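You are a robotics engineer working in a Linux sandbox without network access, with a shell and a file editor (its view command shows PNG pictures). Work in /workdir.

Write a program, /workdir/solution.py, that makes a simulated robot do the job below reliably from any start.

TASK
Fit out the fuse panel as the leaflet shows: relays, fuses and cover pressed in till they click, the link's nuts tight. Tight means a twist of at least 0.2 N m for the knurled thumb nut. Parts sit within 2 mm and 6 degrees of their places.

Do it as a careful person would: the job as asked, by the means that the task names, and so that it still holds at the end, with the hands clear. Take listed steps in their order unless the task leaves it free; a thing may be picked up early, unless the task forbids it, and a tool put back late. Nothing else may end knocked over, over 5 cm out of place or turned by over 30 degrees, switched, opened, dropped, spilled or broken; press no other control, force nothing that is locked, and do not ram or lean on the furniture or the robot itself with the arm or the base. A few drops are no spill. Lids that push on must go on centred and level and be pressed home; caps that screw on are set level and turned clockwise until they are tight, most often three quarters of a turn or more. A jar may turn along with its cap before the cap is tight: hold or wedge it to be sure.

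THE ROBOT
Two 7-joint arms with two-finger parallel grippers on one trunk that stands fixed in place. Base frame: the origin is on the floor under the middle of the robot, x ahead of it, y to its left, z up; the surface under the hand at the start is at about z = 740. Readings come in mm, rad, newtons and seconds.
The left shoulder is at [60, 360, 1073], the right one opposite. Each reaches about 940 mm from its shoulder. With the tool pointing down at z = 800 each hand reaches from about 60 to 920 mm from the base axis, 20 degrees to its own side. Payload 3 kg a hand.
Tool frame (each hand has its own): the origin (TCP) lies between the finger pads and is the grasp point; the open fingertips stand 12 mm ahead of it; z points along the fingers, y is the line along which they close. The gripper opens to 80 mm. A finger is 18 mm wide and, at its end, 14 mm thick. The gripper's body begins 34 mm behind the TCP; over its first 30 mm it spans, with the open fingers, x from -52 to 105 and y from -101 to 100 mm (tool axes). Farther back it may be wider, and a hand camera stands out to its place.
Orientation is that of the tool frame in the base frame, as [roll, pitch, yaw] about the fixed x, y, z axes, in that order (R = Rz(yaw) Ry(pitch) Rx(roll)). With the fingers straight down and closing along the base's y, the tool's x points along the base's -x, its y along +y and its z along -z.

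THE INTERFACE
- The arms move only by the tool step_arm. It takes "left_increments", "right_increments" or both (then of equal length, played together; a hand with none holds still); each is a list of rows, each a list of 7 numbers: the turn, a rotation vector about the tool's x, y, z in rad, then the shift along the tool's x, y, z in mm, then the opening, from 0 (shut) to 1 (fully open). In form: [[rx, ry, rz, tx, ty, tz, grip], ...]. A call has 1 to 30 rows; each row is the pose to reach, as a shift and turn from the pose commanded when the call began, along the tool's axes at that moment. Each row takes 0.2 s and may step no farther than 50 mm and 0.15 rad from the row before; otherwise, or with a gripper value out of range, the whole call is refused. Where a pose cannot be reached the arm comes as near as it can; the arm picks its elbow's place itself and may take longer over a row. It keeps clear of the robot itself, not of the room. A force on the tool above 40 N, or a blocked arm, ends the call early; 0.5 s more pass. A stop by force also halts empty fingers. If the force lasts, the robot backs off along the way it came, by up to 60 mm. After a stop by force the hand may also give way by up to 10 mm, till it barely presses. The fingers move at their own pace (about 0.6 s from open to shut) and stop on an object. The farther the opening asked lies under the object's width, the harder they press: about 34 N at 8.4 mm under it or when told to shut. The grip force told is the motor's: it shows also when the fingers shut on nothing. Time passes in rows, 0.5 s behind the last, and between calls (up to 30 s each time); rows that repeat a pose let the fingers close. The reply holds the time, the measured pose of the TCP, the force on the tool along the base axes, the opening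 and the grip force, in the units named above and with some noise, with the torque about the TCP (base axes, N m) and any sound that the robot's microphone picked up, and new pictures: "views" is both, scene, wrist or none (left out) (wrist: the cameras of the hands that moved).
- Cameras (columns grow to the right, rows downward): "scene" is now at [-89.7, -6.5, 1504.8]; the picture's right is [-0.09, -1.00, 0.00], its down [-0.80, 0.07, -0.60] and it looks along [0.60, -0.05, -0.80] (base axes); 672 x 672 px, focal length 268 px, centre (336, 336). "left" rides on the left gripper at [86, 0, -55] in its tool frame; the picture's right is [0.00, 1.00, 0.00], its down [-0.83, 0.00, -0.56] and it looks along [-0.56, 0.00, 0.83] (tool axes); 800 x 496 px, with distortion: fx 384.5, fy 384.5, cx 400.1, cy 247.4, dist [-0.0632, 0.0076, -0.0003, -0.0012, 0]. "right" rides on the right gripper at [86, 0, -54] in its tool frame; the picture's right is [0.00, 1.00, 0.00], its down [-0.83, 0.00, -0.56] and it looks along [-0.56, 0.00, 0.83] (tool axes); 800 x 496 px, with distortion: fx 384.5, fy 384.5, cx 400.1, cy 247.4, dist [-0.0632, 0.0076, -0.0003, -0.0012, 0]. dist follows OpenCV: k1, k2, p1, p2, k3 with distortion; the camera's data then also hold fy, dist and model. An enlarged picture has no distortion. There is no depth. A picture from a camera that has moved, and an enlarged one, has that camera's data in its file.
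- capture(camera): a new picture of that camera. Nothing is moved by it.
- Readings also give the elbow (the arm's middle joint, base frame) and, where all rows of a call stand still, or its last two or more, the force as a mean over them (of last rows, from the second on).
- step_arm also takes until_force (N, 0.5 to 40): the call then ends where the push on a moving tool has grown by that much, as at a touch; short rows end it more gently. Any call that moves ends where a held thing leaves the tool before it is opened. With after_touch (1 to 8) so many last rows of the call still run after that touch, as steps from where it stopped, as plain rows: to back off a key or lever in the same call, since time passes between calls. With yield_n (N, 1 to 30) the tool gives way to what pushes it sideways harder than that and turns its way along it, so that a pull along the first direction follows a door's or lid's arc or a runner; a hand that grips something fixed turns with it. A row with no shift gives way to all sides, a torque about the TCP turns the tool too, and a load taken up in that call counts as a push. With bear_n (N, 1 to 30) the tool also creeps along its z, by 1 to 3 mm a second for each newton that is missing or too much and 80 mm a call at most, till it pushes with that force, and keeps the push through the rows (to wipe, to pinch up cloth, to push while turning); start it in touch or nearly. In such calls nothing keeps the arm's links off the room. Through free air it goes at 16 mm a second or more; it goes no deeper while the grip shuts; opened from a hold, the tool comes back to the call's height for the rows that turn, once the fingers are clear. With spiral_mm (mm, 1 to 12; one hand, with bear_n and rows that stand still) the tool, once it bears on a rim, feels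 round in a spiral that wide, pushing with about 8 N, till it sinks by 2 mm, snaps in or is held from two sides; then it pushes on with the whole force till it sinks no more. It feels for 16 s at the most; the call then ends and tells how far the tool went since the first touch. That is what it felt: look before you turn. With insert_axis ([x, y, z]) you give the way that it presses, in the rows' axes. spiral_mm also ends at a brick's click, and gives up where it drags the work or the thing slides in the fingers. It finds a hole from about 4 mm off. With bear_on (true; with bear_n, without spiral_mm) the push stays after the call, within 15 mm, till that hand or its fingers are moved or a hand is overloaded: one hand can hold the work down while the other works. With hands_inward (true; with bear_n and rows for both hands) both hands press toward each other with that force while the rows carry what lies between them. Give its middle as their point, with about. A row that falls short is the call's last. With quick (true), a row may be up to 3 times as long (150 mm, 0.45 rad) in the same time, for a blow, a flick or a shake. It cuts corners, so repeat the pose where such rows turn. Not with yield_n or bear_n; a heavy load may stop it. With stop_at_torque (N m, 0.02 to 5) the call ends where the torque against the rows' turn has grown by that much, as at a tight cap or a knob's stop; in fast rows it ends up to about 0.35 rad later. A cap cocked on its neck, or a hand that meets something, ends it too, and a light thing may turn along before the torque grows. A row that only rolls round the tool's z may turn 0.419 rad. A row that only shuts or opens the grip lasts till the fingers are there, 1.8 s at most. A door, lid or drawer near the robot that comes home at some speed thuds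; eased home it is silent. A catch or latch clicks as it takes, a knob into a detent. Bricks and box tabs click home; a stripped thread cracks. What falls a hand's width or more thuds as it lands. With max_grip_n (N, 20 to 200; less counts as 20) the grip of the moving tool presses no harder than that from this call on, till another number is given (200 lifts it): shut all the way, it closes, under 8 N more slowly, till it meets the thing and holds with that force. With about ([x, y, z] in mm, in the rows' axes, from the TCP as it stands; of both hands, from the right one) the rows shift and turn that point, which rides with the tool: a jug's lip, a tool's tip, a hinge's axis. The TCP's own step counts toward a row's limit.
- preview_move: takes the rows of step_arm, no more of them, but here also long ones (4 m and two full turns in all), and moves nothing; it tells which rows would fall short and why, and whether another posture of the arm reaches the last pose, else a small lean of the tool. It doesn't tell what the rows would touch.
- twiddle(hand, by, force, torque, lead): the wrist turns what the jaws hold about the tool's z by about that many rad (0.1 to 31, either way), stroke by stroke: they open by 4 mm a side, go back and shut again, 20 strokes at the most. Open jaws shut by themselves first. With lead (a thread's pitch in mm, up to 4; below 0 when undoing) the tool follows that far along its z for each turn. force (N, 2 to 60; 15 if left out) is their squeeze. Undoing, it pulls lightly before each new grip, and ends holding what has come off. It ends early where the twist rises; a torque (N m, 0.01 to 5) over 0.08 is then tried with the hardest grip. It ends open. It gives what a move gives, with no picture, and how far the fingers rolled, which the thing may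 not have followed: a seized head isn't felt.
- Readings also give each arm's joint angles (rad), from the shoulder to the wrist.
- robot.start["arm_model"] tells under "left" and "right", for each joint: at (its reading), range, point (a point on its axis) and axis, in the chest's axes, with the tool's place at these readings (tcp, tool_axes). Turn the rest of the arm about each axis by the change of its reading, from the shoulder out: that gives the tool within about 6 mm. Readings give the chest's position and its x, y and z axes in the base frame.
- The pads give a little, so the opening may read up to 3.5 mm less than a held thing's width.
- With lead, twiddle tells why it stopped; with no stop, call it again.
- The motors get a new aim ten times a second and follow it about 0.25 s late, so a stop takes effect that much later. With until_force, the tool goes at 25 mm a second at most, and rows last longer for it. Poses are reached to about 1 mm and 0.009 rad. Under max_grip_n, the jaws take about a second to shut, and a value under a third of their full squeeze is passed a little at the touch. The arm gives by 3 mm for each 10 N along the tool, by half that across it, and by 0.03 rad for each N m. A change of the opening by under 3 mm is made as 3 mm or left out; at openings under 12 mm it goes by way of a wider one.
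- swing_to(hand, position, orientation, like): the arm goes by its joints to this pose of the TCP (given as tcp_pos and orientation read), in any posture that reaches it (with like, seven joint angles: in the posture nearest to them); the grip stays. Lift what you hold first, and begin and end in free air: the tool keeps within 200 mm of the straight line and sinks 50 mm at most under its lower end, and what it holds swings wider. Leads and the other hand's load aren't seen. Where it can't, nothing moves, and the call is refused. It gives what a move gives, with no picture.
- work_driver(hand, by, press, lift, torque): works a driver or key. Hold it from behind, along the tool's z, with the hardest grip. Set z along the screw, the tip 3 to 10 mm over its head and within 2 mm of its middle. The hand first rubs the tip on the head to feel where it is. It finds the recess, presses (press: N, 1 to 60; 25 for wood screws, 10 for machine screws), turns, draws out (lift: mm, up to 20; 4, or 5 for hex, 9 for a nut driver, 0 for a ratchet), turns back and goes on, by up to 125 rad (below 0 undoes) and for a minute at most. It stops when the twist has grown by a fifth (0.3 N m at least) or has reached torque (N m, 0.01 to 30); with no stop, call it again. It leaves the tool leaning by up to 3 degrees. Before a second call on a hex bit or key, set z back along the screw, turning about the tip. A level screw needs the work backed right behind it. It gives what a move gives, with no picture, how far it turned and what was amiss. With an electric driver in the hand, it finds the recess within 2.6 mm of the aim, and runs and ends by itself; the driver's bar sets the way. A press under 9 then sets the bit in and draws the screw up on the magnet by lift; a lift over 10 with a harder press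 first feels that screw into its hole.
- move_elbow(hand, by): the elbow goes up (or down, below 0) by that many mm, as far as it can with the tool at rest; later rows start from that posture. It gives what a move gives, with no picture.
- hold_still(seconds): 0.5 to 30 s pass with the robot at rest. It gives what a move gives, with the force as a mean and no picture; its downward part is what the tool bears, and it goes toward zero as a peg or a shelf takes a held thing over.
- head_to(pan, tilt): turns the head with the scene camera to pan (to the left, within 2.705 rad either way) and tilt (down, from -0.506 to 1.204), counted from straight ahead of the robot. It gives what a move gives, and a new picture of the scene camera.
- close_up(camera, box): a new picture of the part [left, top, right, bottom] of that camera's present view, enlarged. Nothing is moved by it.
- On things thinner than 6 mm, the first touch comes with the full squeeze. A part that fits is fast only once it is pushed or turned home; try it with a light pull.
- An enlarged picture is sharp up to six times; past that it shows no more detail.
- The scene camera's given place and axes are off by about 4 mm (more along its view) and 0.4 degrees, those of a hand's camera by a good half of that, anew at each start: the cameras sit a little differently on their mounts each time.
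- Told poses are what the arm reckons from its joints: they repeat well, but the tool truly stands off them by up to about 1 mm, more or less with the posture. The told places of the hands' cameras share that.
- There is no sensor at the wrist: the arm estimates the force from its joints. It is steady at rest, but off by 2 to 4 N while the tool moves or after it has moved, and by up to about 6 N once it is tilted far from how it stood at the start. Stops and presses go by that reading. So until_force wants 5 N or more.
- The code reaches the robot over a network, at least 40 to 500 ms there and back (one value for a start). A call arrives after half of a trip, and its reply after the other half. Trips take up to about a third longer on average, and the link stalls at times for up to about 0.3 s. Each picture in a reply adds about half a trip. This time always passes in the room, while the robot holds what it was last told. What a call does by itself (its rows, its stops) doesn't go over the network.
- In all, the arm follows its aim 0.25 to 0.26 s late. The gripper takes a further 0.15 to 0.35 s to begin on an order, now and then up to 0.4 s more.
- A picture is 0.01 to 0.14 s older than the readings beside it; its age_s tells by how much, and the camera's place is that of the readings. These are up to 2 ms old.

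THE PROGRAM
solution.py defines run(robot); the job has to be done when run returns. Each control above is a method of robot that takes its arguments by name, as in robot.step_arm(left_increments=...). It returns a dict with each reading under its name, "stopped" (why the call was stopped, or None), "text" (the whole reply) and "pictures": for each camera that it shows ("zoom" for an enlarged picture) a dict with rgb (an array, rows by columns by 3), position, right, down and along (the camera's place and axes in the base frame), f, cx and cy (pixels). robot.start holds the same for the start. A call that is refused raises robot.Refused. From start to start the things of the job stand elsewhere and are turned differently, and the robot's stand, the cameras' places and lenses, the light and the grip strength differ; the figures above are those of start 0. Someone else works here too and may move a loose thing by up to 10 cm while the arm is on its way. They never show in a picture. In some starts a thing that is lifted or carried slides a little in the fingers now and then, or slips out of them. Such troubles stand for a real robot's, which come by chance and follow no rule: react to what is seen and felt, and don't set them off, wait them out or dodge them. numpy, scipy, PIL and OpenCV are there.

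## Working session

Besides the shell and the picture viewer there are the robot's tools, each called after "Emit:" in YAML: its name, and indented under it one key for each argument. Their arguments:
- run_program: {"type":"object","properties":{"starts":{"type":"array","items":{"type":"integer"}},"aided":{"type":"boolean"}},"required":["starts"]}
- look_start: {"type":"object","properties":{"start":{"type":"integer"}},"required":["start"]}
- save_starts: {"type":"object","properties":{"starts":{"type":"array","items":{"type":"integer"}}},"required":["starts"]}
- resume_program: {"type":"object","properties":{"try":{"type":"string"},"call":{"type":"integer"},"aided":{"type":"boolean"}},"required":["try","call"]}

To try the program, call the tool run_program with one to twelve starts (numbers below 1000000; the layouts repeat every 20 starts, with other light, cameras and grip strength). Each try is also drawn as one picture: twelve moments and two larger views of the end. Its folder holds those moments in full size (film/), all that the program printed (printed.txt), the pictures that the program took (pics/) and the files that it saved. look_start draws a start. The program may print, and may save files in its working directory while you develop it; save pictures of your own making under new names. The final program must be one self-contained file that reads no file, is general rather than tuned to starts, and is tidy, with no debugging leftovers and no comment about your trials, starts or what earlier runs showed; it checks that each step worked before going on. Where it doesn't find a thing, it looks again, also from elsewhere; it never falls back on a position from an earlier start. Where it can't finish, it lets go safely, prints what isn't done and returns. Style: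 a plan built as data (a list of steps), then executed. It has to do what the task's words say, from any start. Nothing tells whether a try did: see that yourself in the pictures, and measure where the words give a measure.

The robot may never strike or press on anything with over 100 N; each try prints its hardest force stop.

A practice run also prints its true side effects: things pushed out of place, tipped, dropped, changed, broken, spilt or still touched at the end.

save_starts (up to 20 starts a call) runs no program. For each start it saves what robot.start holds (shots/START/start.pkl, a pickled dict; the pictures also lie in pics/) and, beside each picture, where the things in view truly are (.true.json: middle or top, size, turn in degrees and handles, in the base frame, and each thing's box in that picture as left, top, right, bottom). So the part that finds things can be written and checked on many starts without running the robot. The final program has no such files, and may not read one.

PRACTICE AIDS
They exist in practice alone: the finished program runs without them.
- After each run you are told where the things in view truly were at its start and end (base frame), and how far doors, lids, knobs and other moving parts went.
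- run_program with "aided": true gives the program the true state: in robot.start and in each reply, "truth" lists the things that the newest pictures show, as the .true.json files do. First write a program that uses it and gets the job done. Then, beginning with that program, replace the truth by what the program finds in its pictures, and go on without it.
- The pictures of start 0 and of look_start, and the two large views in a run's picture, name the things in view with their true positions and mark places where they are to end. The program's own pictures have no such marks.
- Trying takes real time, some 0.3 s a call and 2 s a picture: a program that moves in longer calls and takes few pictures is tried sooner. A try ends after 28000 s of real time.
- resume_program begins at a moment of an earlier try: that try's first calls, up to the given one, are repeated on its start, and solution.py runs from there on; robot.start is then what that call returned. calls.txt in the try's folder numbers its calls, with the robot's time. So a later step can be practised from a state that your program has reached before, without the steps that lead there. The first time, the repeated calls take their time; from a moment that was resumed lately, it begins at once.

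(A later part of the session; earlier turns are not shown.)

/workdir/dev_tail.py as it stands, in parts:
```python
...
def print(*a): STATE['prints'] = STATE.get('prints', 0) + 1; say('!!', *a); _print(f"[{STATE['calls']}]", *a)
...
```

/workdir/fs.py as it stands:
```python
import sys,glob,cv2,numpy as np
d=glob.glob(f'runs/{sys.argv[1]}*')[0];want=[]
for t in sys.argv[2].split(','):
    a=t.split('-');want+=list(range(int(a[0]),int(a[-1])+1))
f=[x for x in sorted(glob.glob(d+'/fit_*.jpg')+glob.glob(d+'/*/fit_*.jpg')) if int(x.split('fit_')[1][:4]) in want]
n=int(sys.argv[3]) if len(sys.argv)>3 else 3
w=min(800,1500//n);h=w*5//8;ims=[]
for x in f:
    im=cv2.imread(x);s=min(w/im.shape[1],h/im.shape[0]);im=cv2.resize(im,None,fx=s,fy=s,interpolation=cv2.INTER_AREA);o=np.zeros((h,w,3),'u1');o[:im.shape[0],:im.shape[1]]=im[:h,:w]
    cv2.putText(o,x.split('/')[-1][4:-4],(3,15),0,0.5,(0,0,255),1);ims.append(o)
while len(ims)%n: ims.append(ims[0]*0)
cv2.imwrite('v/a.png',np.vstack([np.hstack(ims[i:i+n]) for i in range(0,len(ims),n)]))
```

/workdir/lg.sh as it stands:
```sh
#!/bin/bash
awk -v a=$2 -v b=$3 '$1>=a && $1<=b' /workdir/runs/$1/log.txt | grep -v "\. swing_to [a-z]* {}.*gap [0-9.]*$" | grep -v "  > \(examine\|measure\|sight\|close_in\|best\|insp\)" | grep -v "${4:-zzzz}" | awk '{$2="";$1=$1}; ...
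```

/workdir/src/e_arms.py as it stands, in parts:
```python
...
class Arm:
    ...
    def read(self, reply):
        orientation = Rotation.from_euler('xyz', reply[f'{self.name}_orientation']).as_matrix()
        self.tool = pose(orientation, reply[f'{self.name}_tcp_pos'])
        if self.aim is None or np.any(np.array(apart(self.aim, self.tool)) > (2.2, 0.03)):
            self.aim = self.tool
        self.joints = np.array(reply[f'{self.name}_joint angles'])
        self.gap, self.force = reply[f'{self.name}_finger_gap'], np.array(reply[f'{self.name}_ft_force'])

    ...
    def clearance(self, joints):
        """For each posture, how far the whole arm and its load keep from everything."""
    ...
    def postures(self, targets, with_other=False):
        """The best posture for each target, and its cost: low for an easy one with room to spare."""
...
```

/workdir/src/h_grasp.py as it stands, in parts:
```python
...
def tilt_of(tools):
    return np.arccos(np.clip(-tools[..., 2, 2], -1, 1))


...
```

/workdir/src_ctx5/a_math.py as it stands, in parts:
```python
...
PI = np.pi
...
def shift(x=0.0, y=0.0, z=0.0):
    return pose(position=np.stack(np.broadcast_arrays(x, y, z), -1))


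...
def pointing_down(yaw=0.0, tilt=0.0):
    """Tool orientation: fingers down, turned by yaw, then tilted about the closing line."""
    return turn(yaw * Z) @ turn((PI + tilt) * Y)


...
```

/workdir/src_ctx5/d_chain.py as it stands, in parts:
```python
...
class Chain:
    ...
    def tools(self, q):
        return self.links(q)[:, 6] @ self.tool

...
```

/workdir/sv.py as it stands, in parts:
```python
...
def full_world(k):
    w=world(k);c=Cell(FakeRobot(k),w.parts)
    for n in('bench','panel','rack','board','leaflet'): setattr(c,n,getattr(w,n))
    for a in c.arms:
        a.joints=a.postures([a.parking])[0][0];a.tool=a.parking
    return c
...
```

View /workdir/v/a.png

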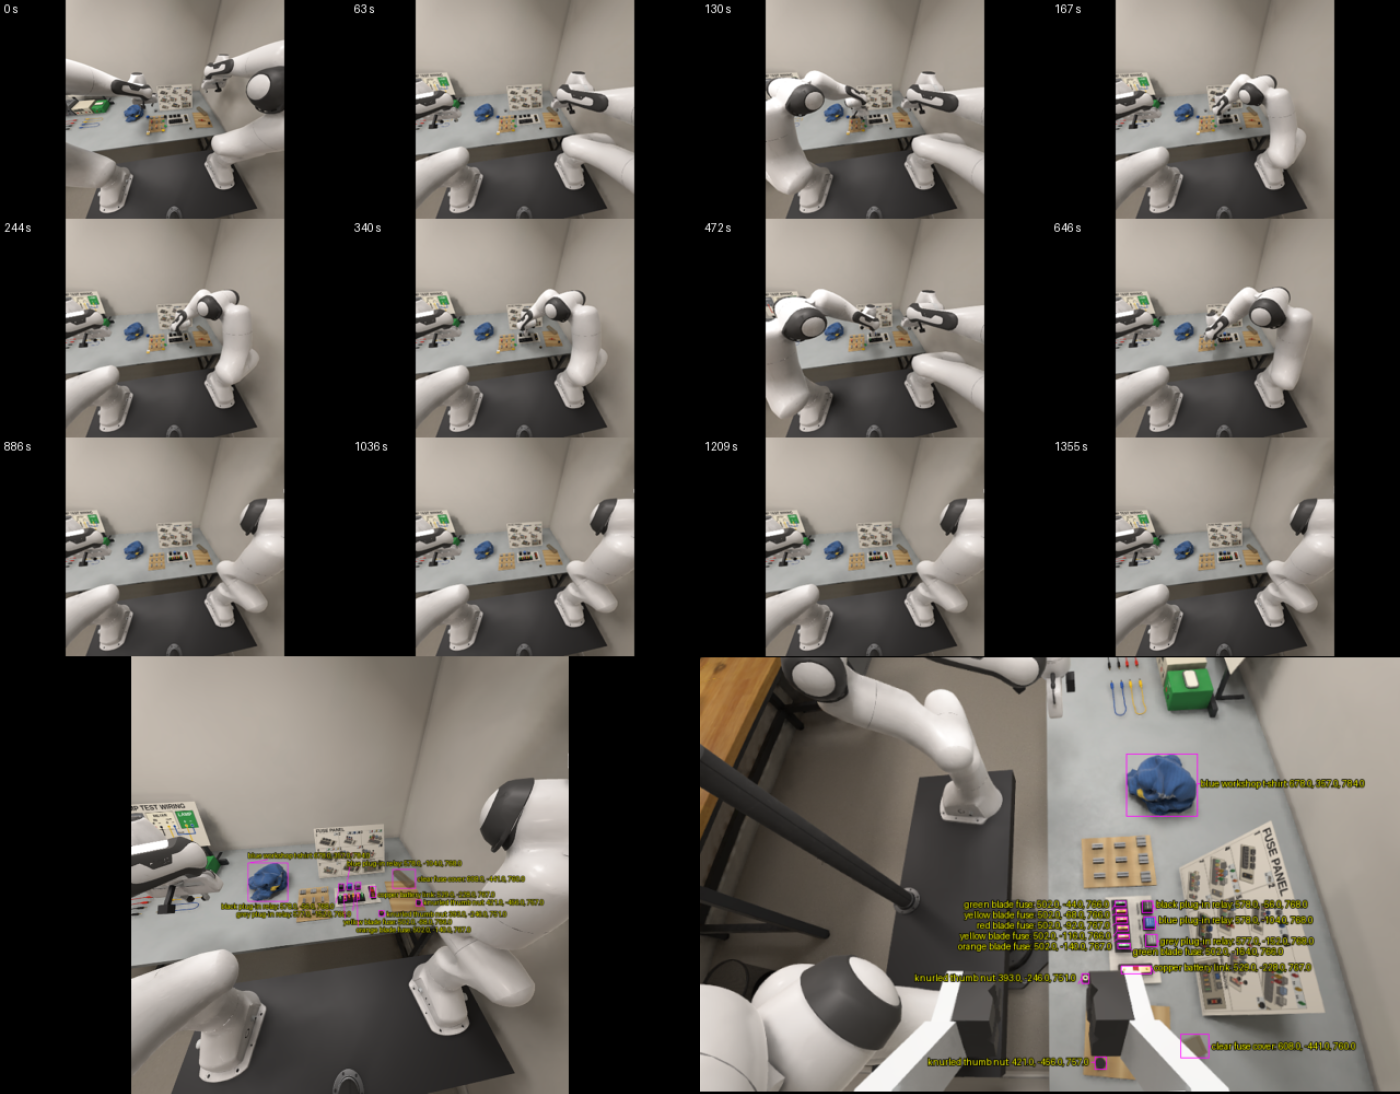

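```bash
cd /workdir && cp solution.py /tmp/sol_020.py && cat > solution.py <<'EOF'
import pickle
def run(robot):
    s={k:v for k,v in robot.start.items() if k!='pictures'}
    pickle.dump(s,open('state.pkl','wb'));print(s['right_joint angles'],s['right_tcp_pos'],s['right_orientation'],s['right_elbow'])
EOF
sed -n 432,438p runs/020_start4/calls.txt; awk '$1>=433 && $1<=437' runs/020_start4/log.txt | grep swing | cut -c1-120; grep -n "ROOM\|BENCH\b\|WORK_AREA" src/b_shapes.py; sed -n '/^ROOM/,/^$/p' src/b_shapes.py
```

```text
432 753.0 s step_arm
433 753.2 s close_up
434 753.7 s close_up
435 757.1 s swing_to
436 759.8 s swing_to
437 762.8 s step_arm
438 765.4 s step_arm
 436   757        . swing_to right {} [ 529.2 -229.   930. ] F [-1.1  0.4 -0.5] gap 26.1
 437   760        . swing_to right {} [ 381.3 -343.5  829.7] F [-0.2  0.3 -2.1] gap 26.1 the right wrist leant on someth
177:BENCH = Boxes.spanning([(-240, 560), (-445, 1400), (-60, 0)])
178:ROOM = Boxes.spanning([(-1500, 700), (-645, -445), (-700, 1500)], [(560, 760), (-645, 1500), (-700, 1500)],
180:WORK_AREA = ((-235, 300), (-440, 470))
ROOM = Boxes.spanning([(-1500, 700), (-645, -445), (-700, 1500)], [(560, 760), (-645, 1500), (-700, 1500)],
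                      [(20, 500), (440, 1400), (0, 110)])
WORK_AREA = ((-235, 300), (-440, 470))
```

Emit:
resume_program:
  try: "020_start4"
  call: 436
  aided: true

```text
start 4: the program ran to its end; ended at 763 s after 0 calls; force stops 0; side effects: none; picture: runs/021_start4/film.png
truly, at the start (base frame, mm): copper battery link middle [477.0, -398.0, 752.0], turned -14.0 degrees; black plug-in relay middle [578.0, 6.0, 755.0], turned 85.0 degrees; blue plug-in relay middle [610.0, 204.0, 755.0], turned -107.0 degrees; grey plug-in relay middle [705.0, 115.0, 752.0], turned -161.0 degrees; green blade fuse middle [520.0, 31.0, 750.0], turned -138.0 degrees; yellow blade fuse middle [397.0, 187.0, 750.0], turned 174.0 degrees; red blade fuse middle [520.0, 153.0, 764.0], turned -90.0 degrees; yellow blade fuse middle [411.0, 35.0, 750.0], turned 174.0 degrees; orange blade fuse middle [450.0, 103.0, 764.0], turned -90.0 degrees; green blade fuse middle [453.0, 16.0, 750.0], turned -90.0 degrees; knurled thumb nut middle [421.0, -456.0, 757.0], turned 76.0 degrees; knurled thumb nut middle [393.0, -246.0, 751.0], turned 170.0 degrees; clear fuse cover middle [608.0, -441.0, 760.0], turned 20.0 degrees; fuse rack board middle [510.0, 103.0, 750.0], turned -90.0 degrees; blue workshop t-shirt middle [678.0, 357.0, 784.0], its own corners (two of the hem, then the upper outer ends) [[772.0, 366.0, 744.0], [668.0, 338.0, 742.0], [759.0, 486.0, 752.0], [747.0, 298.0, 741.0]], the middle of its top edge [568.0, 390.0, 744.0], 12% lying open; link parts board middle [494.0, -405.0, 743.0], turned -95.0 degrees
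truly, at the end (base frame, mm): black plug-in relay middle [579.0, -56.0, 773.0], turned -90.0 degrees; blue plug-in relay middle [578.0, -104.0, 771.0], turned 90.0 degrees; grey plug-in relay middle [578.0, -152.0, 768.0], turned -90.0 degrees; green blade fuse middle [502.0, -44.0, 770.0], turned 90.0 degrees; yellow blade fuse middle [502.0, -68.0, 766.0], turned 90.0 degrees; red blade fuse middle [502.0, -92.0, 768.0], turned -90.0 degrees; yellow blade fuse middle [502.0, -116.0, 766.0], turned -90.0 degrees; orange blade fuse middle [502.0, -140.0, 766.0], turned -90.0 degrees; green blade fuse middle [502.0, -164.0, 766.0], turned 90.0 degrees; knurled thumb nut middle [421.0, -456.0, 757.0], turned 76.0 degrees; knurled thumb nut middle [393.0, -246.0, 751.0], turned 170.0 degrees; clear fuse cover middle [608.0, -441.0, 760.0], turned 20.0 degrees; link parts board middle [494.0, -405.0, 743.0], turned -95.0 degrees; fuse panel plate middle [530.0, -140.0, 755.0], turned -90.0 degrees; blue workshop t-shirt middle [678.0, 357.0, 784.0], its own corners (two of the hem, then the upper outer ends) [[772.0, 366.0, 744.0], [668.0, 338.0, 742.0], [758.0, 486.0, 752.0], [747.0, 298.0, 741.0]], the middle of its top edge [568.0, 390.0, 744.0], 12% lying open
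[1.477, 0.728, -1.573, 2.705, 1.131, 0.831, 0.513] [421.7, -464.6, 868.3] [3.14, -0.004, 1.571] [162.1, -159.0, 1309.0]
```

```bash
cd /workdir && export OMP_NUM_THREADS=1 OPENBLAS_NUM_THREADS=1; python3 - <<'EOF'
import json,glob
for f in sorted(glob.glob('runs/020_start4/pics/*.json'))[-2:]:
    print(f,{k:v for k,v in json.load(open(f)).items() if k in('position','right','down','along')})
EOF
cat > /tmp/t.py <<'EOF'
exec(open('/workdir/sv.py').read())
np.set_printoptions(precision=2,suppress=True,linewidth=200)
c=full_world(4);a=c.right
goal=np.array([1.477, 0.728, -1.573, 2.705, 1.131, 0.831, 0.513]);print('goal',a.chain.tools(goal)[0,:3,3],a.clearance(goal[None]),a.chain.low,a.chain.high)
for yaw in (0,PI,PI/2,-PI/2):
    q,cost=a.postures([shift(529.2,-229,930)@pointing_down(yaw)]);print(yaw,q,cost)
    J=np.linspace(q[0],goal,9);T=a.chain.tools(J)
    print(T[:,:3,3].round().tolist());print(tilt_of(T),a.clearance(J))
EOF
python3 /tmp/t.py
```

```text
runs/020_start4/pics/476_zoom.json {'position': [443.6, -228.7, 874.9], 'right': [0.0033, 1.0, -0.0002], 'down': [0.8322, -0.0026, 0.5546], 'along': [0.5546, -0.002, -0.8321]}
runs/020_start4/pics/477_zoom.json {'position': [443.5, -228.7, 874.8], 'right': [0.0034, 1.0, -0.0003], 'down': [0.8325, -0.0027, 0.5542], 'along': [0.5542, -0.0021, -0.8324]}
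goal [ 421.94 -464.33  868.36] [25.] [-2.86 -1.73 -2.86  0.1  -2.86 -0.58 -3.65] [2.86 1.73 2.86 3.04 2.86 3.12 2.08]
0 [[ 0.27  0.04 -0.    2.43 -0.    0.67  0.27]] [0.]
[[529.0, -229.0, 930.0], [500.0, -254.0, 877.0], [469.0, -282.0, 834.0], [441.0, -315.0, 805.0], [418.0, -350.0, 789.0], [405.0, -386.0, 789.0], [402.0, -419.0, 802.0], [408.0, -446.0, 829.0], [422.0, -464.0, 868.0]]
[0.   0.15 0.26 0.34 0.37 0.35 0.28 0.16 0.  ] [25.   25.   25.   25.   20.6  17.88 20.57 25.   25.  ]
3.141592653589793 [[ 0.27  0.04 -0.    2.43 -0.    0.67 -2.87]] [0.]
[[529.0, -229.0, 930.0], [500.0, -254.0, 877.0], [469.0, -282.0, 834.0], [441.0, -315.0, 805.0], [418.0, -350.0, 789.0], [405.0, -386.0, 789.0], [402.0, -419.0, 802.0], [408.0, -446.0, 829.0], [422.0, -464.0, 868.0]]
[0.   0.15 0.26 0.34 0.37 0.35 0.28 0.16 0.  ] [25.  25.  25.  25.  16.2  7.6 25.  25.  25. ]
1.5707963267948966 [[ 0.27  0.04 -0.    2.43 -0.    0.67 -1.3 ]] [0.]
[[529.0, -229.0, 930.0], [500.0, -254.0, 877.0], [469.0, -282.0, 834.0], [441.0, -315.0, 805.0], [418.0, -350.0, 789.0], [405.0, -386.0, 789.0], [402.0, -419.0, 802.0], [408.0, -446.0, 829.0], [422.0, -464.0, 868.0]]
[0.   0.15 0.26 0.34 0.37 0.35 0.28 0.16 0.  ] [25. 25. 25. 25. 25. 25. 25. 25. 25.]
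-1.5707963267948966 [[ 1.72  0.35 -1.44  2.4   0.51  0.76  1.47]] [0.1]
[[529.0, -229.0, 930.0], [520.0, -261.0, 916.0], [510.0, -292.0, 904.0], [498.0, -323.0, 894.0], [485.0, -353.0, 886.0], [471.0, -382.0, 879.0], [456.0, -411.0, 874.0], [439.0, -438.0, 870.0], [422.0, -464.0, 868.0]]
[0.   0.02 0.04 0.05 0.05 0.05 0.04 0.02 0.  ] [25. 25. 25. 25. 25. 25. 25. 25. 25.]
```

```bash
cd /workdir && cp /tmp/sol_020.py solution.py; ./lg.sh 020_start19 467 560 "aimerr\|\. right\|\. left" | head -70; python3 fs.py 020_start19 467-535 4
```

```text
467  = -0.5118757143854964 sup0.66/54
467  > work_on black thumb nut at (30, -88) on the panel
467  > work_on black thumb nut at (-30, -88) on the panel
467  > work_on black thumb nut at (30, -88) on the panel
467  > work_on black thumb nut at (-30, -88) on the panel
467  > work_on black thumb nut at (30, -88) on the panel
467  > work_on black thumb nut at (-30, -88) on the panel
467  > work_on clear cover at (-28, 36) on the panel
467  = clear cover right h1 cost6.7 tilt0.14 genes[0.11, -55.83, -18.16, 0.0, 1.0, 0.07, 0.0, 0.33, 6.8] at[850.6 -412.6 766.4]
467  > work_on clear cover at (-28, 36) on the panel
467  = clear cover right h1 cost6.6 tilt0.13 genes[0.09, -55.3, -17.48, 0.0, 0.0, -0.09, 0.02, -0.0, 6.04] at[850.8 -411.7 767.1]
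467  > pick_up
471  = [849.4 -355.5 753.1] sup0.60/186 terr[1.4 -0.5 -1.9]
472  . right [823.4 -308.8 874.4] F [1.2 -2.7 -0.1] gap 55.1
474  = sup0.57/57 d[1.8 0.4 -0.1] a0.011 terr[3.1 -0.1 -2. ]
475  . right {uf: 7.0} [843.4 -411. 794.2] F [0.6 -3. 1.2] gap 55.1
476  . right {uf: 7.0} [849.6 -410.6 767.6] F [-1.1 -0.7 1.2] gap 55.1
477  . right [849.3 -410.7 768.2] F [-0.1 -0.4 2.7] gap 45.4
477  = miss[0.1 -0.3 0.4] gap45.4
478  . right [848.9 -410.8 822.3] F [-0.5 -1.4 -0.8] gap 45.4
479  = h1 in tool[51. -0.6 22.8] up[0.07, -0.01, -1.0] gap45.4 lag1.2 sup0.59/51 terr[3.9 -4. -7.1]
479  > put_down right
482  . right {uf: 6} [603.4 -151.9 772.5] F [1.8 -0.1 2.3] gap 45.1 stopped in row 2 (right hand): TOUCH
483  . right [601.9 -151.7 773.3] F [0.5 -0.6 0.9] gap 45.1
484  . right [603. -151.9 773.3] F [0.6 -0.1 0. ] gap 53.2
485  . right [606.1 -151.5 818.4] F [1.4 -0.8 -2.4] gap 53.2
485  = clear cover right h0 cost0.0 tilt0.00 genes[0.0, -0.22, -11.17, 0.0, 0.0, 0.0, 0.0, 0.0, 5.07] at[549.7 -151. 765.5]
485  > pick_up
489  !! clear cover at (-28, 36) on the panel: the clear cover no longer lies as it did
489  > look_for clear cover
495  = (array([582.6, -155.2, 754.9]), [-0.01, -0.0, 1.0]) terr[35.6 1.8 -0.1]
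495  = clear cover right h0 cost0.0 tilt0.01 genes[0.0, 0.28, -14.68, 0.0, 1.0, 0.0, 0.0, 0.0, 6.43] at[582.3 -155. 769.5]
495  > pick_up
499  = [584. -155.7 751.5] sup0.63/190 terr[37. 1.3 -3.5]
500  . right [588.3 -157.9 889.3] F [-0.4 1.4 -0.9] gap 57.2
502  = sup0.56/68 d[5.5 0.9 0. ] a0.001 terr[42.6 2.2 -3.5]
503  . right {uf: 7.0} [588.9 -154.9 792.7] F [-1.5 0.6 1. ] gap 57.2
504  . right {uf: 7.0} [588.9 -154.9 766.5] F [1.6 1. 0.5] gap 57.2
505  . right [589.2 -155.1 765.9] F [1.4 0.7 -2.2] gap 43.2
505  = miss[0. -0.1 -0.3] gap43.2
506  . right [589.1 -155.4 821.5] F [-0.3 -2.5 -0.9] gap 43.2
507  = h0 in tool[3.9 -0.1 14. ] up[0.03, -0.0, -1.0] gap43.2 lag1.6 sup0.43/55 terr[47.1 0.9 -2.5]
507  > insert right
510  = h0 in tool[7.4 -0.1 13.7] up[0.01, -0.0, -1.0] gap43.2 lag1.0 sup0.55/52 terr[1.1 -51.1 -1.3]
511  = [730.7 -191.5 739.5] yaw-0.17 sup0.85/256
512  . right {uf: 7.0} [702.4 -148.2 817.2] F [-0.5 -2.6 -0.9] gap 43.2
513  = h0 in tool[8.7 -0.3 13.1] up[-0.01, -0.01, -1.0] gap43.2 lag0.9 sup0.58/52 terr[0.7 -52.1 -1.8]
514  = [730.7 -191.5 739.2] yaw-0.17 sup0.82/242
515  . right {uf: 7.0} [702.7 -147.3 814.2] F [-0.1 -2.3 -0.4] gap 43.2
516  . right {uf: 7.0} [703.4 -146.7 793.2] F [0.6 -1.7 0.2] gap 43.2 stopped in row 8 (right hand): TOUCH
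517  . right {bear: 22} [702.9 -145.9 792.4] F [-2.3 -2.3 21.5] gap 43.2
518  . right {bear: 13.2} [701.4 -145.1 790.7] F [-1.7 -0.8 10.3] gap 43.2
519  . right {bear: 13.2} [701.4 -145. 790.5] F [-0.4 -0.3 13.1] gap 43.2
520  . right {bear: 22} [701.5 -144.9 790.3] F [-1.5 -1.9 21.7] gap 43.2
521  . right {bear: 13.2} [701.4 -144.9 790.4] F [2.4 -0.3 11.7] gap 43.2
522  . right {bear: 13.2} [701.3 -144.9 790.5] F [3.2 -0.7 12.9] gap 43.2
523  . right {bear: 22} [701.6 -144.9 790.3] F [-1.3 -3.1 21.4] gap 43.2
524  . right {bear: 1} [700.8 -145.4 791.2] F [1.1 -1.3 0.4] gap 43.2
525  . right [702.1 -147.6 833.4] F [0.3 -0.6 -1.5] gap 43.2
525  !! clear cover at (-28, 36) on the panel: the clear cover does not go in
526  = h0 in tool[8.1 -0.1 13.4] up[-0.0, -0.0, -1.0] gap43.2 lag1.2 sup0.54/52 terr[0.1 -51.6 -3.1]
526  > insert right
528  = h0 in tool[10.7 -0. 13.6] up[0.0, -0.0, -1.0] gap43.2 lag0.8 sup0.59/53 terr[0.8 -54. -2.3]
529  = [730.7 -191.5 739.3] yaw-0.17 sup0.85/267
530  . right {uf: 7.0} [703.3 -144.3 818.1] F [1.2 -1.4 -1.3] gap 43.2
531  = h0 in tool[8.5 -0.2 22.3] up[0.0, -0.0, -1.0] gap43.2 lag0.8 sup0.61/58 terr[0.4 -51.8 -10.1]
532  = [730.6 -191.4 739.3] yaw-0.18 sup0.83/248
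533  . right {uf: 7.0} [702.8 -147. 825.5] F [1.5 -0.9 -1.2] gap 43.2
534  = h0 in tool[7.2 -0.3 22.3] up[0.01, -0.01, -1.0] gap43.2 lag0.9 sup0.56/58 terr[1.1 -50.3 -10.8]
535  = [730.6 -191.6 739.4] yaw-0.19 sup0.84/251
```

View /workdir/v/a.png

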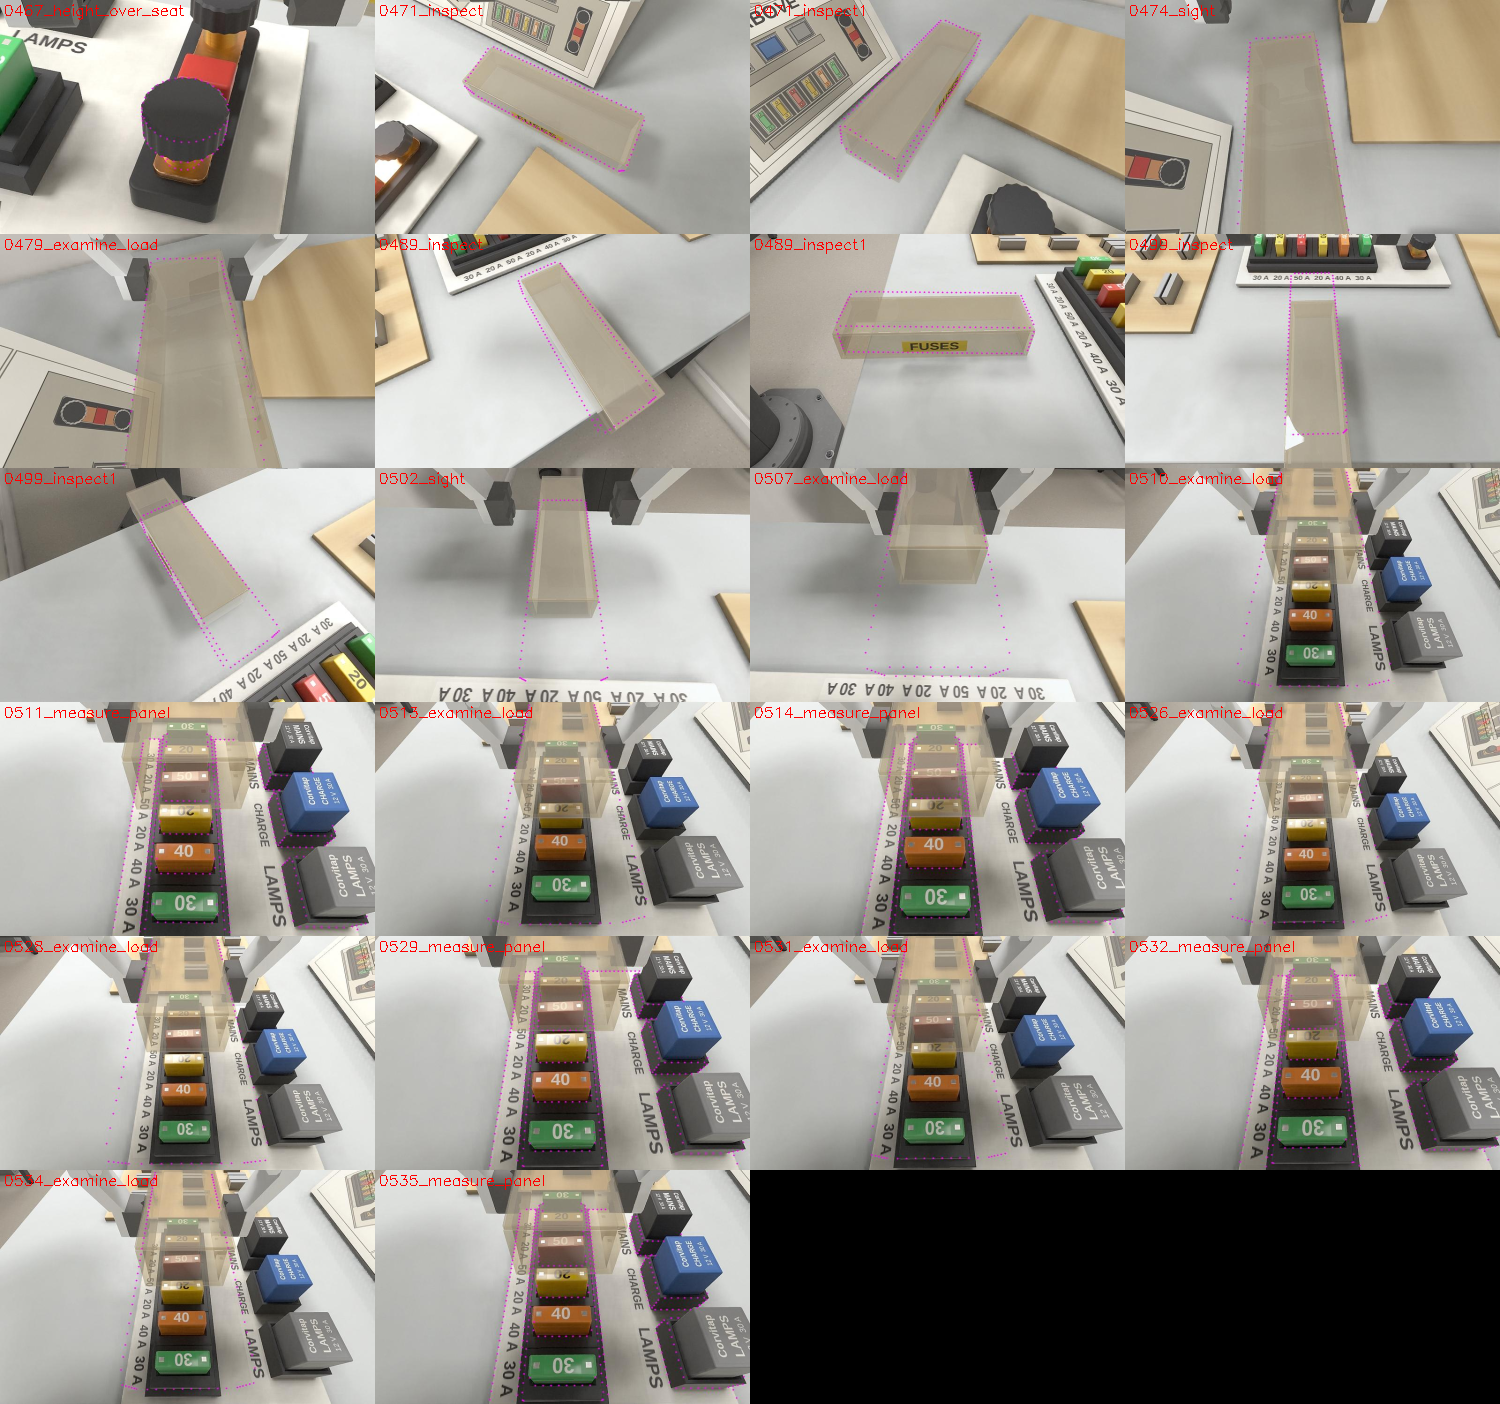

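```bash
cd /workdir && sed -n 1,182p src/b_shapes.py; sed -n 120,192p src/a_math.py
```

```text
# ---------------------------------------------------------------- what the things look like

class Shape:
    """A thing's solid boxes, and points along the edges by which it is recognised."""

    def __init__(self, spacing=2.0):
        self.spacing = spacing
        self.rows = []
        self.solid = Boxes()
        self.opaque = Boxes()

    def edge(self, points, tangents, first, second, radius=0.0, crease=1.0, tinted=True):
        """Edge points between two faces with these normals; a crease weighs less than an outline."""
        for row in zip(*np.broadcast_arrays(points, tangents, first, second)):
            self.rows.append(np.r_[np.ravel(row), radius, crease, tinted])

    def line(self, a, b, first, second, margin=0.0, **look):
        a, b = np.array(a, float), np.array(b, float)
        span = length(b - a) - 2 * margin
        count = int(round(span / self.spacing))
        steps = margin + (np.arange(count) + 0.5) * span / max(count, 1)
        self.edge(a + steps[:, None] * unit(b - a), unit(b - a), first, second, **look)

    def box(self, centre, half, radius=0.0, margin=0.5, along=(0, 1, 2), without=None, opaque=True, **look):
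        """A box with rounded edges; the edges round the face that looks toward `without` are left out."""
        centre, half, axes = np.array(centre, float), np.array(half, float), np.eye(3)
        for k, a, b in itertools.product(along, (-1, 1), (-1, 1)):
            first, second = a * axes[(k + 1) % 3], b * axes[(k + 2) % 3]
            if without is None or (first + second) @ without < 0.5:
                middle = centre + (first + second) * (half - radius)
                self.line(middle - axes[k] * half, middle + axes[k] * half, first, second,
                          margin + radius, radius=radius, **look)
        self.solid += Boxes(shift(*centre), half)
        if opaque:
            self.opaque += Boxes(shift(*centre), half - 0.3 * radius)
        return self

    def rectangle(self, centre, half_x, half_y, **look):
        """An outline on a level face."""
        corners = np.array(centre) + np.array([(-1, -1, 0), (1, -1, 0), (1, 1, 0), (-1, 1, 0)]) * (half_x, half_y, 0)
        for a, b in zip(corners, np.roll(corners, 1, axis=0)):
            self.line(a, b, Z, Z, 1.0, **look)

    def ring(self, centre, size, face=Z, flat=False, **look):
        angles = np.linspace(0, 2 * PI, max(12, int(2 * PI * size / self.spacing)), endpoint=False)
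        out = np.c_[np.cos(angles), np.sin(angles), 0 * angles]
        self.edge(np.array(centre) + size * out, np.cross(Z, out), face, face if flat else out, **look)

    def cylinder(self, size, low, high, **look):
        step = PI / 12
        for angle in np.arange(24) * step:
            out, first, second = ([np.cos(a), np.sin(a), 0] for a in (angle, angle - step / 2, angle + step / 2))
            foot = size * np.array(out)
            self.line(foot + low * Z, foot + high * Z, first, second, 1.0, crease=0.0, **look)
        bars = np.array([shift(z=(low + high) / 2) @ turn(k * PI / 6 * Z) for k in range(6)])
        self.solid += Boxes(bars, [(size, size * 0.27, (high - low) / 2)] * 6)
        self.opaque += Boxes(bars, [(size * 0.96, size * 0.26, (high - low) / 2)] * 6)

    def done(self):
        rows = np.array(self.rows)
        self.points, self.tangents, self.first, self.second = (rows[:, k:k + 3] for k in (0, 3, 6, 9))
        self.radius, self.crease, self.tinted = rows[:, 12], rows[:, 13], rows[:, 14] > 0
        self.size = np.linalg.norm(self.solid.corners(), axis=1).max(initial=0)
        return self


def plug_shape(half, radius, pin_half, pin_places):
    """A fuse or relay: origin in the middle of the body, blades pointing down."""
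    shape = Shape().box((0, 0, 0), half, radius, crease=0.5)
    long = 2 * pin_half[2]
    for x, y in pin_places:
        top = np.array([x, y, -half[2]])
        for side in (-1, 1):
            rim = top + side * pin_half[0] * X
            for face in (Y, -Y):
                shape.line(rim + pin_half[1] * face, rim + pin_half[1] * face - (long - 1.5) * Z,
                           side * X, face, 0.5, crease=0.0, tinted=False)
        for face in (Y, -Y):
            tip = top - long * Z
            shape.line(tip - (pin_half[0] - 1.5) * X, tip + (pin_half[0] - 1.5) * X, -Z, face,
                       crease=0.0, tinted=False)
        pin = Boxes(shift(*(top - long / 2 * Z)), pin_half)
        shape.solid += pin
        shape.opaque += pin
    return shape.done()


def link_shape():
    shape = Shape(2.5).box((0, 0, -6.5), (39.8, 9, 1.5), margin=4.0, along=(0, 1), crease=0.5, tinted=False)
    shape.spacing = 1.5
    shape.box((0, 0, 0), (6.9, 9.45, 5), 1.2, crease=0.3)
    for x in (-30, 30):
        shape.ring((x, 0, -5), 3.35, flat=True, tinted=False)
    return shape.done()


def nut_shape():
    """Origin in the middle of the knob; the brass shank points down."""
    shape = Shape()
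    shape.cylinder(12.8, -5, 5)
    shape.ring((0, 0, 4.4), 12.1, radius=0.6, crease=0.5)
    shape.ring((0, 0, -4.4), 12.1, -Z, radius=0.6, crease=0.5)
    shape.cylinder(7, -17, -5, tinted=False)
    shape.ring((0, 0, -17), 7, -Z, crease=0.5, tinted=False)
    shape.ring((0, 0, -17), 3, -Z, flat=True, tinted=False)
    return shape.done()


def cover_shape():
    return Shape(4.0).box((0, 0, 0), (22.2, 75, 14.6), margin=2.0, opaque=False, crease=0.6).done()


RELAY_PLACES = [(48, y) for y in (84, 36, -12)]
FUSE_PLACES = [(-28, y) for y in (96, 72, 48, 24, 0, -24)]
STUD_PLACES = [(30, -88), (-30, -88)]


def panel_shape():
    """Origin on the bench under the middle of the plate."""
    shape = Shape(4.0).box((0, 0, 4), (67.8, 124.8, 4), 0.8, 3.0, along=(0, 1), without=-Z, crease=0.0)
    for x, y in RELAY_PLACES:
        shape.box((x, y, 16.5), (15.3, 17.3, 8.5), margin=1.0, crease=0.5)
    shape.box((-28, 36, 13.3), (23, 76, 5.3), margin=1.0, crease=0.3)
    shape.box((-28, 36, 22.9), (19.15, 71.8, 4.3), margin=1.0, without=-Z, crease=0.3)
    for x, y in FUSE_PLACES:
        shape.rectangle((x, y, 27.2), 16.1, 5.95, crease=0.3)
    shape.box((0, -88, 13.9), (45.9, 14.8, 5.9), margin=5.0, along=(0, 1), crease=0.0)
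    for x, y in STUD_PLACES:
        shape.ring((x, y, 20.8), 7.95, flat=True, crease=0.5)
        shape.solid += Boxes(shift(x, y, 26), (3, 3, 6))
    return shape.done()


FUSE_HOLDERS = [(x, y) for x in (-60, 10) for y in (-50, 0, 50)]
RELAY_HOLDERS = [(78, y) for y in (-60, 0, 60)]


def board_shape(half_y, holders=()):
    shape = Shape(6.0).box((0, 0, 3), (110, half_y, 3), margin=3.0, along=(0, 1), opaque=False, crease=0.0)
    shape.spacing = 5.0
    for (x, y), half in holders:
        shape.box((x, y, 12.8), half + (6.8,), crease=0.5, tinted=False)
    return shape.done()


def leaflet_shape():
    """Origin under the middle of the sheet's lower edge; the sheet leans back on its stand."""
    shape = Shape(8.0)
    lean = turn(0.47 * Y)
    up, face = lean[:3, 2], -lean[:3, 0]
    shape.line(-210 * Y + 2 * Z, 210 * Y + 2 * Z, face, -up, crease=0.5)
    for side in (Y, -Y):
        shape.line(210 * side, 210 * side + 290 * up, face, side)
    shape.solid = shape.opaque = Boxes(lean @ shift(4, 0, 149), (5, 210, 149)) + Boxes(shift(100, 0, 4), (97, 210, 4))
    return shape.done()


def finger_marks(opening):
    """The sharp edges of the two pads as the hand's camera sees them, in the tool frame."""
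    shape = Shape(1.0)
    edges = np.array([[(8.6, 9.78, -4), (8.6, 9.78, 9.5)], [(7, 8.58, -4.46), (-7, 8.58, -4.46)],
                      [(-8.52, 1, -4.46), (-8.83, 7, -4.46)], [(8, 3, 11.41), (8, 13, 11.56)],
                      [(8.6, 14.65, -3), (8.6, 14.56, 9.5)]]) + Y * opening / 2
    for a, b in np.r_[edges, edges * (1, -1, 1)]:
        shape.line(a, b, X, X)
    return shape.done()


FUSE = plug_shape((14.55, 4.45, 10.8), 0.6, (4.05, 0.4, 6.35), [(-8.15, 0), (8.15, 0)])
RELAY = plug_shape((12, 14, 13.5), 0.8, (3.1, 0.55, 5.5), list(itertools.product((-6, 6), (-7.5, 7.5))))
LINK, NUT, COVER, PANEL, LEAFLET = link_shape(), nut_shape(), cover_shape(), panel_shape(), leaflet_shape()
RACK = board_shape(85, [(p, (17, 7)) for p in FUSE_HOLDERS] + [(p, (14, 16)) for p in RELAY_HOLDERS])
BOARD = board_shape(90)
BENCH_HEIGHT = 740.0

# The workplace round the panel, in the panel's frame: bench, side wall, back wall and the things left of the rack.
BENCH = Boxes.spanning([(-240, 560), (-445, 1400), (-60, 0)])
ROOM = Boxes.spanning([(-1500, 700), (-645, -445), (-700, 1500)], [(560, 760), (-645, 1500), (-700, 1500)],
                      [(20, 500), (440, 1400), (0, 110)])
WORK_AREA = ((-235, 300), (-440, 470))


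        spans = np.array(spans, float)
        return Boxes(pose(position=spans.mean(2)), np.ptp(spans, axis=2) / 2)

    def __add__(self, other):
        return Boxes(np.r_[self.poses, other.poses], np.r_[self.halves, other.halves])

    def __getitem__(self, which):
        return Boxes(self.poses[which], self.halves[which])

    def __len__(self):
        return len(self.halves)

    def at(self, p):
        return Boxes(p @ self.poses, self.halves)

    def grown(self, by):
        return Boxes(self.poses, self.halves + by)

    def near(self, point, reach):
        return self[length(np.maximum(np.abs(self.local(point)) - self.halves, 0)) < reach]

    def corners(self):
        signs = np.array(list(itertools.product((-1, 1), repeat=3)))
        return apply(self.poses, signs * self.halves[:, None]).reshape(-1, 3)

    def local(self, points):
        """Points (..., 3) in every box's frame: (..., boxes, 3)."""
        back = inverse(self.poses)
        flat = np.reshape(points, (-1, 3)) @ back[:, :3, :3].reshape(-1, 3).T + back[:, :3, 3].ravel()
        return flat.reshape(np.shape(points)[:-1] + (len(self), 3))

    def distance(self, points):
        """From each point to the nearest box; below zero inside one."""
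        out = np.abs(self.local(points)) - self.halves
        signed = length(np.maximum(out, 0)) + np.minimum(largest(out), 0)
        return signed.min(-1, initial=1e3)

    def hide(self, points, eye):
        """Which points lie behind a box as seen from the eye."""
        return self.each_hides(points, eye).any(-1)

    def each_hides(self, points, eye, slack=0.4):
        start = self.local(points)
        way = unit(self.local(eye) - start) + 1e-9
        halves = np.maximum(self.halves - slack, 0.05)
        a, b = (-halves - start) / way, (halves - start) / way
        enter, leave = largest(np.minimum(a, b)), -largest(-np.maximum(a, b))
        reach = length(eye - points)[..., None]
        return (leave > enter) & (leave > 2 * slack) & (enter < reach)

    def gaps(self, other, places=np.eye(4)[None], far=30.0):
        """Gap (separating axes, at most `far`) of each box to `other`, for each place of this set."""
        mine = (places[:, None] @ self.poses).reshape(-1, 4, 4)
        halves = np.tile(self.halves, (len(places), 1))
        out = np.full(len(mine), float(far))
        rough = length(np.maximum(np.abs(other.local(mine[:, :3, 3])) - other.halves, 0))
        i, j = np.nonzero(rough < length(halves)[:, None] + far)
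        rel = inverse(mine[i]) @ other.poses[j]
        r, t, a, b = rel[:, :3, :3], rel[:, :3, 3], halves[i], other.halves[j]
        size = np.abs(r)
        gap = np.maximum(largest(np.abs(t) - a - np.einsum('nij,nj->ni', size, b)),
                         largest(np.abs(np.einsum('nij,ni->nj', r, t)) - b - np.einsum('nij,ni->nj', size, a)))
        for k, m in itertools.product(range(3), repeat=2):
            k1, k2, m1, m2 = (k + 1) % 3, (k + 2) % 3, (m + 1) % 3, (m + 2) % 3
            sine = np.hypot(r[:, k1, m], r[:, k2, m])
            across = (np.abs(t[:, k2] * r[:, k1, m] - t[:, k1] * r[:, k2, m])
                      - a[:, k1] * size[:, k2, m] - a[:, k2] * size[:, k1, m]
                      - b[:, m1] * size[:, k, m2] - b[:, m2] * size[:, k, m1])
            gap = np.where(sine > 0.02, np.maximum(gap, across / np.maximum(sine, 0.02)), gap)
        np.minimum.at(out, i, gap)
        return out.reshape(len(places), len(self))
```

```bash
cd /workdir && ./lg.sh 020_start5 340 347 aimerr | cut -c1-260 | head -14; ./lg.sh 020_start6 273 279 aimerr | head -12; grep "yaw" runs/020_start10/log.txt | awk '{print $1,$4,$5,$6,$7}' | awk '{if ($3!=p && ($3-p>1.5 || p-$3>1.5)) print; p=$3}' | head
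```

```text
340  . left {uf: 7.0} [702.6 -87.1 785.8] F [2.4 -1.3 -1.5] gap 28.6 stopped in row 6 (left hand): TOUCH
341  . left {bear: 16} [703. -87.1 784.7] F [0.7 1. 16.3] gap 28.6
341  > press left
342  . left {bear: 23} [702.8 -86.9 784.2] F [0.8 0.2 22. ] gap 28.6
343  . left {bear: 30} [702.7 -86.8 784.2] F [1.3 0. 29.4] gap 28.6
344  . left {bear: 30.0} [701.8 -86.6 780.5] F [3.6 -3.7 23.1] gap 28.6 heard: snap
345  . left {bear: 1} [701.8 -86.7 780.7] F [2.5 -3.4 2.9] gap 28.6
345  = click True F[2.5 -3.4 2.9] z32.2
345  = fast True felt -0.8
346  . left [702. -86. 779.5] F [2.3 -0.5 1.5] gap 38.1
347  . left [701. -83.7 812.7] F [1.5 -0.5 0.3] gap 37.1 stopped in row 2 (left hand): the held thing left the tool; the commanded pose is now the measured one
347  > work_on green fuse at (-28, -24) on the panel
347  = green fuse left h2 cost5.7 tilt0.10 genes[-3.04, 0.42, -9.74, 0.0, 1.0, 0.0, -0.01, -0.0, 5.96] at[770.3 48.7 755.5]
347  > pick_up
273  . left {bear: 23} [603. -164. 784.4] F [-0.2 -1.4 22.4] gap 28.4
274  . left {bear: 30} [602.8 -164.4 783.7] F [-1.5 -0.1 30.6] gap 28.4
275  . left {bear: 30.0} [601.6 -164.7 780.1] F [1. -1. 0.7] gap 28.4 heard: snap stopped in row 4 (left hand): the force on the tool passed its limit at 40 N (the readings are from after the stop); t
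276  . hold_still right [349.9 -370. 1049.6] F [-1.3 0. 0.3] gap 36.4
277  . left {bear: 1} [601.4 -164.6 780.2] F [1.1 -0.8 1.5] gap 28.4
277  = click True F[1.1 -0.8 1.5] z32.1
277  = fast True felt -0.9
278  . left [602. -164.4 778.9] F [1.5 -0.6 -0.2] gap 37.8
279  . left [601.5 -162.5 812.7] F [0.7 -0.8 0.7] gap 36.6 stopped in row 2 (left hand): the held thing left the tool; the commanded pose is now the measured one
279  > work_on red fuse at (-28, 48) on the panel
279  = red fuse left h0 cost0.0 tilt0.01 genes[0.01, -3.54, -9.33, 0.0, 1.0, -0.0, 0.0, 0.0, 7.38] at[620.2 57.1 777.2]
279  > pick_up
75 [ 729.1 -189.6 738.8]
```

```bash
cd /workdir && cat > pm.py <<'EOF'
import sys,re,glob
# panel moves per run
for d in sorted(glob.glob(f'runs/{sys.argv[1]}*'),key=lambda x:int(x.split('start')[1])):
    p=None;out=[]
    for l in open(d+'/log.txt'):
        m=re.search(r'^\s*(\d+).*= \[\s*(\S+)\s+(\S+)\s+\S+\s*\] yaw(\S+)',l)
        if m:
            q=[float(x) for x in m.groups()[1:]]
            if p and (max(abs(q[0]-p[0]),abs(q[1]-p[1]))>2.5 or abs(q[2]-p[2])>1): out.append(f"{m[1]}:({q[0]-p[0]:.1f},{q[1]-p[1]:.1f},{q[2]-p[2]:.1f})")
            p=q
    print(d[5:],*out)
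EOF
python3 pm.py 020
```

```text
020_start1
020_start2 561:(0.7,-3.1,-0.0)
020_start4
020_start5 378:(1.2,2.7,0.1)
020_start6 545:(-2.4,-0.4,-1.1) 644:(-1.0,-3.6,-0.0) 647:(0.1,3.4,0.0)
020_start10 534:(-1.3,4.6,1.1) 556:(0.2,5.0,-0.7)
020_start11
020_start15 656:(-0.5,3.4,-0.5)
020_start16
020_start19 370:(-0.7,2.8,0.0) 466:(-2.9,-0.8,-0.2)
```

```bash
cd /workdir && ./lg.sh 020_start10 524 560 "aimerr\|work_on" | cut -c1-170; ./lg.sh 020_start15 646 656 "aimerr\|work_on" | cut -c1-170
```

```text
524  = [728.9 -190.1 738.6] yaw0.26 sup0.82/99
525  . right {uf: 7.0} [699. -278.7 795.5] F [-1.5 -0.6 2.6] gap 24.8
526  . right {uf: 7.0} [699.1 -277.9 789.3] F [-0.9 0.1 2.1] gap 24.8 stopped in row 3 (right hand): TOUCH
527  . right {bear: 3} [699.1 -277.9 789.3] F [-2. 0.1 4.2] gap 24.8
527  > tighten right
528  . twiddle right [698.9 -278. 786.8] F [-2.9 -0.8 2.5] gap 39.2 fingers rolled: 13.003 strokes: 6
529  . twiddle right [696. -276.1 785.4] F [-1.4 0. 1.4] gap 59.1 fingers rolled: 13.003 strokes: 6
530  . twiddle right [699.3 -271.1 786.3] F [-1.8 -0.9 2.6] gap 79.8 fingers rolled: 11.17 strokes: 6
531  . twiddle right [699.9 -271.1 786.1] F [-0.4 1. 3.3] gap 38.8 fingers rolled: 0.733 strokes: 2 stopped: the twist at the wrist rose to the torque asked for
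531  = fast True felt 2.2
532  . right [699.9 -271.1 786. ] F [-0.3 0.9 3.3] gap 46.9
533  . right [699.2 -272.7 830.6] F [-1. 1.2 3.9] gap 46.9
533  > height_over_seat right black thumb nut
534  = [727.6 -185.5 739.7] yaw1.33 sup0.47/165
539  = -1.290666599870292 sup0.65/92
539  = clear cover right h0 cost0.0 tilt0.00 genes[0.0, -6.6, -13.58, 0.0, 0.0, -0.0, 0.0, 0.0, 6.59] at[805. -498.6 771. ]
539  > pick_up
544  = [802.9 -502.5 757.9] sup0.73/230 terr[-0.1 1.5 -3.1]
545  . right [808. -507.5 892.2] F [-2.1 0.8 1.4] gap 59.1
547  = sup0.82/80 d[0.4 -0.8 0. ] a0.014 terr[0.2 0.7 -3. ]
548  . right {uf: 7.0} [805. -496.7 800. ] F [-2.2 -0.1 2.7] gap 59.1
549  . right {uf: 7.0} [805.5 -496.8 772.4] F [-1.4 -0.9 1.8] gap 59.1
550  . right [805.4 -496.7 772.3] F [-1.5 -0.9 1.8] gap 43.0
550  = miss[0. 0.3 -0.1] gap43.0
551  . right [805.5 -497.1 827.6] F [-0.3 -0.5 2. ] gap 43.0
552  = h0 in tool[7.6 -0. 14.1] up[0.0, -0.0, -1.0] gap43.0 lag0.5 sup0.85/53 terr[0. -0.3 -2.5]
552  > insert right
555  = h0 in tool[7.6 -0. 14.1] up[0.0, 0.0, -1.0] gap43.0 lag1.4 sup0.87/53 terr[-0.6 0.4 -2.7]
556  = [727.8 -180.5 740.2] yaw0.66 sup0.46/264
557  . right {uf: 7.0} [699.4 -152.6 818.3] F [-1.4 -2.1 1.4] gap 43.0
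558  = h0 in tool[7.6 -0. 14.1] up[0.0, -0.0, -1.0] gap43.0 lag1.1 sup0.85/53 terr[-0.7 0. -2.7]
559  = [727.7 -181. 738.6] yaw0.89 sup0.67/257
560  . right {uf: 7.0} [699.2 -153.3 813.9] F [-1.8 -1.3 2.3] gap 43.0
646  = h0 in tool[0.2 0.1 3.1] up[0.01, 0.01, -1.0] gap24.5 lag0.3 sup0.69/50 terr[0.3 -0.1 -1.7]
647  = [780.1 -90.9 738.2] yaw-0.11 sup0.73/128
648  . right {uf: 7.0} [749.9 -179.1 793.6] F [-0.6 1.2 -0.5] gap 24.5
649  . right {uf: 7.0} [749.9 -178.8 788.1] F [-0.5 1. 0.3] gap 24.5 stopped in row 4 (right hand): TOUCH
650  . right {bear: 3} [750. -178.8 788.1] F [-1.5 0.7 3.1] gap 24.5
650  > tighten right
651  . twiddle right [748.7 -178.1 787.7] F [0.4 0. -0.7] gap 39.2 fingers rolled: 13.003 strokes: 6
652  . twiddle right [748.7 -175.3 786.6] F [0.2 0.5 -1.6] gap 80.1 fingers rolled: 13.003 strokes: 5
653  . twiddle right [748.6 -175.4 786.5] F [-0.7 1.1 -0.8] gap 39.2 fingers rolled: 10.996 strokes: 6 stopped: the twist at the wrist rose to the torque asked for
653  = fast True felt 4.2
654  . right [748.6 -175.4 786.5] F [-0.7 1.2 -0.6] gap 47.2
655  . right [748.3 -176.9 831.7] F [-0.3 -0.2 -2.7] gap 47.2
655  > height_over_seat right black thumb nut
656  = [779.6 -87.5 738.3] yaw-0.63 sup0.82/112
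```

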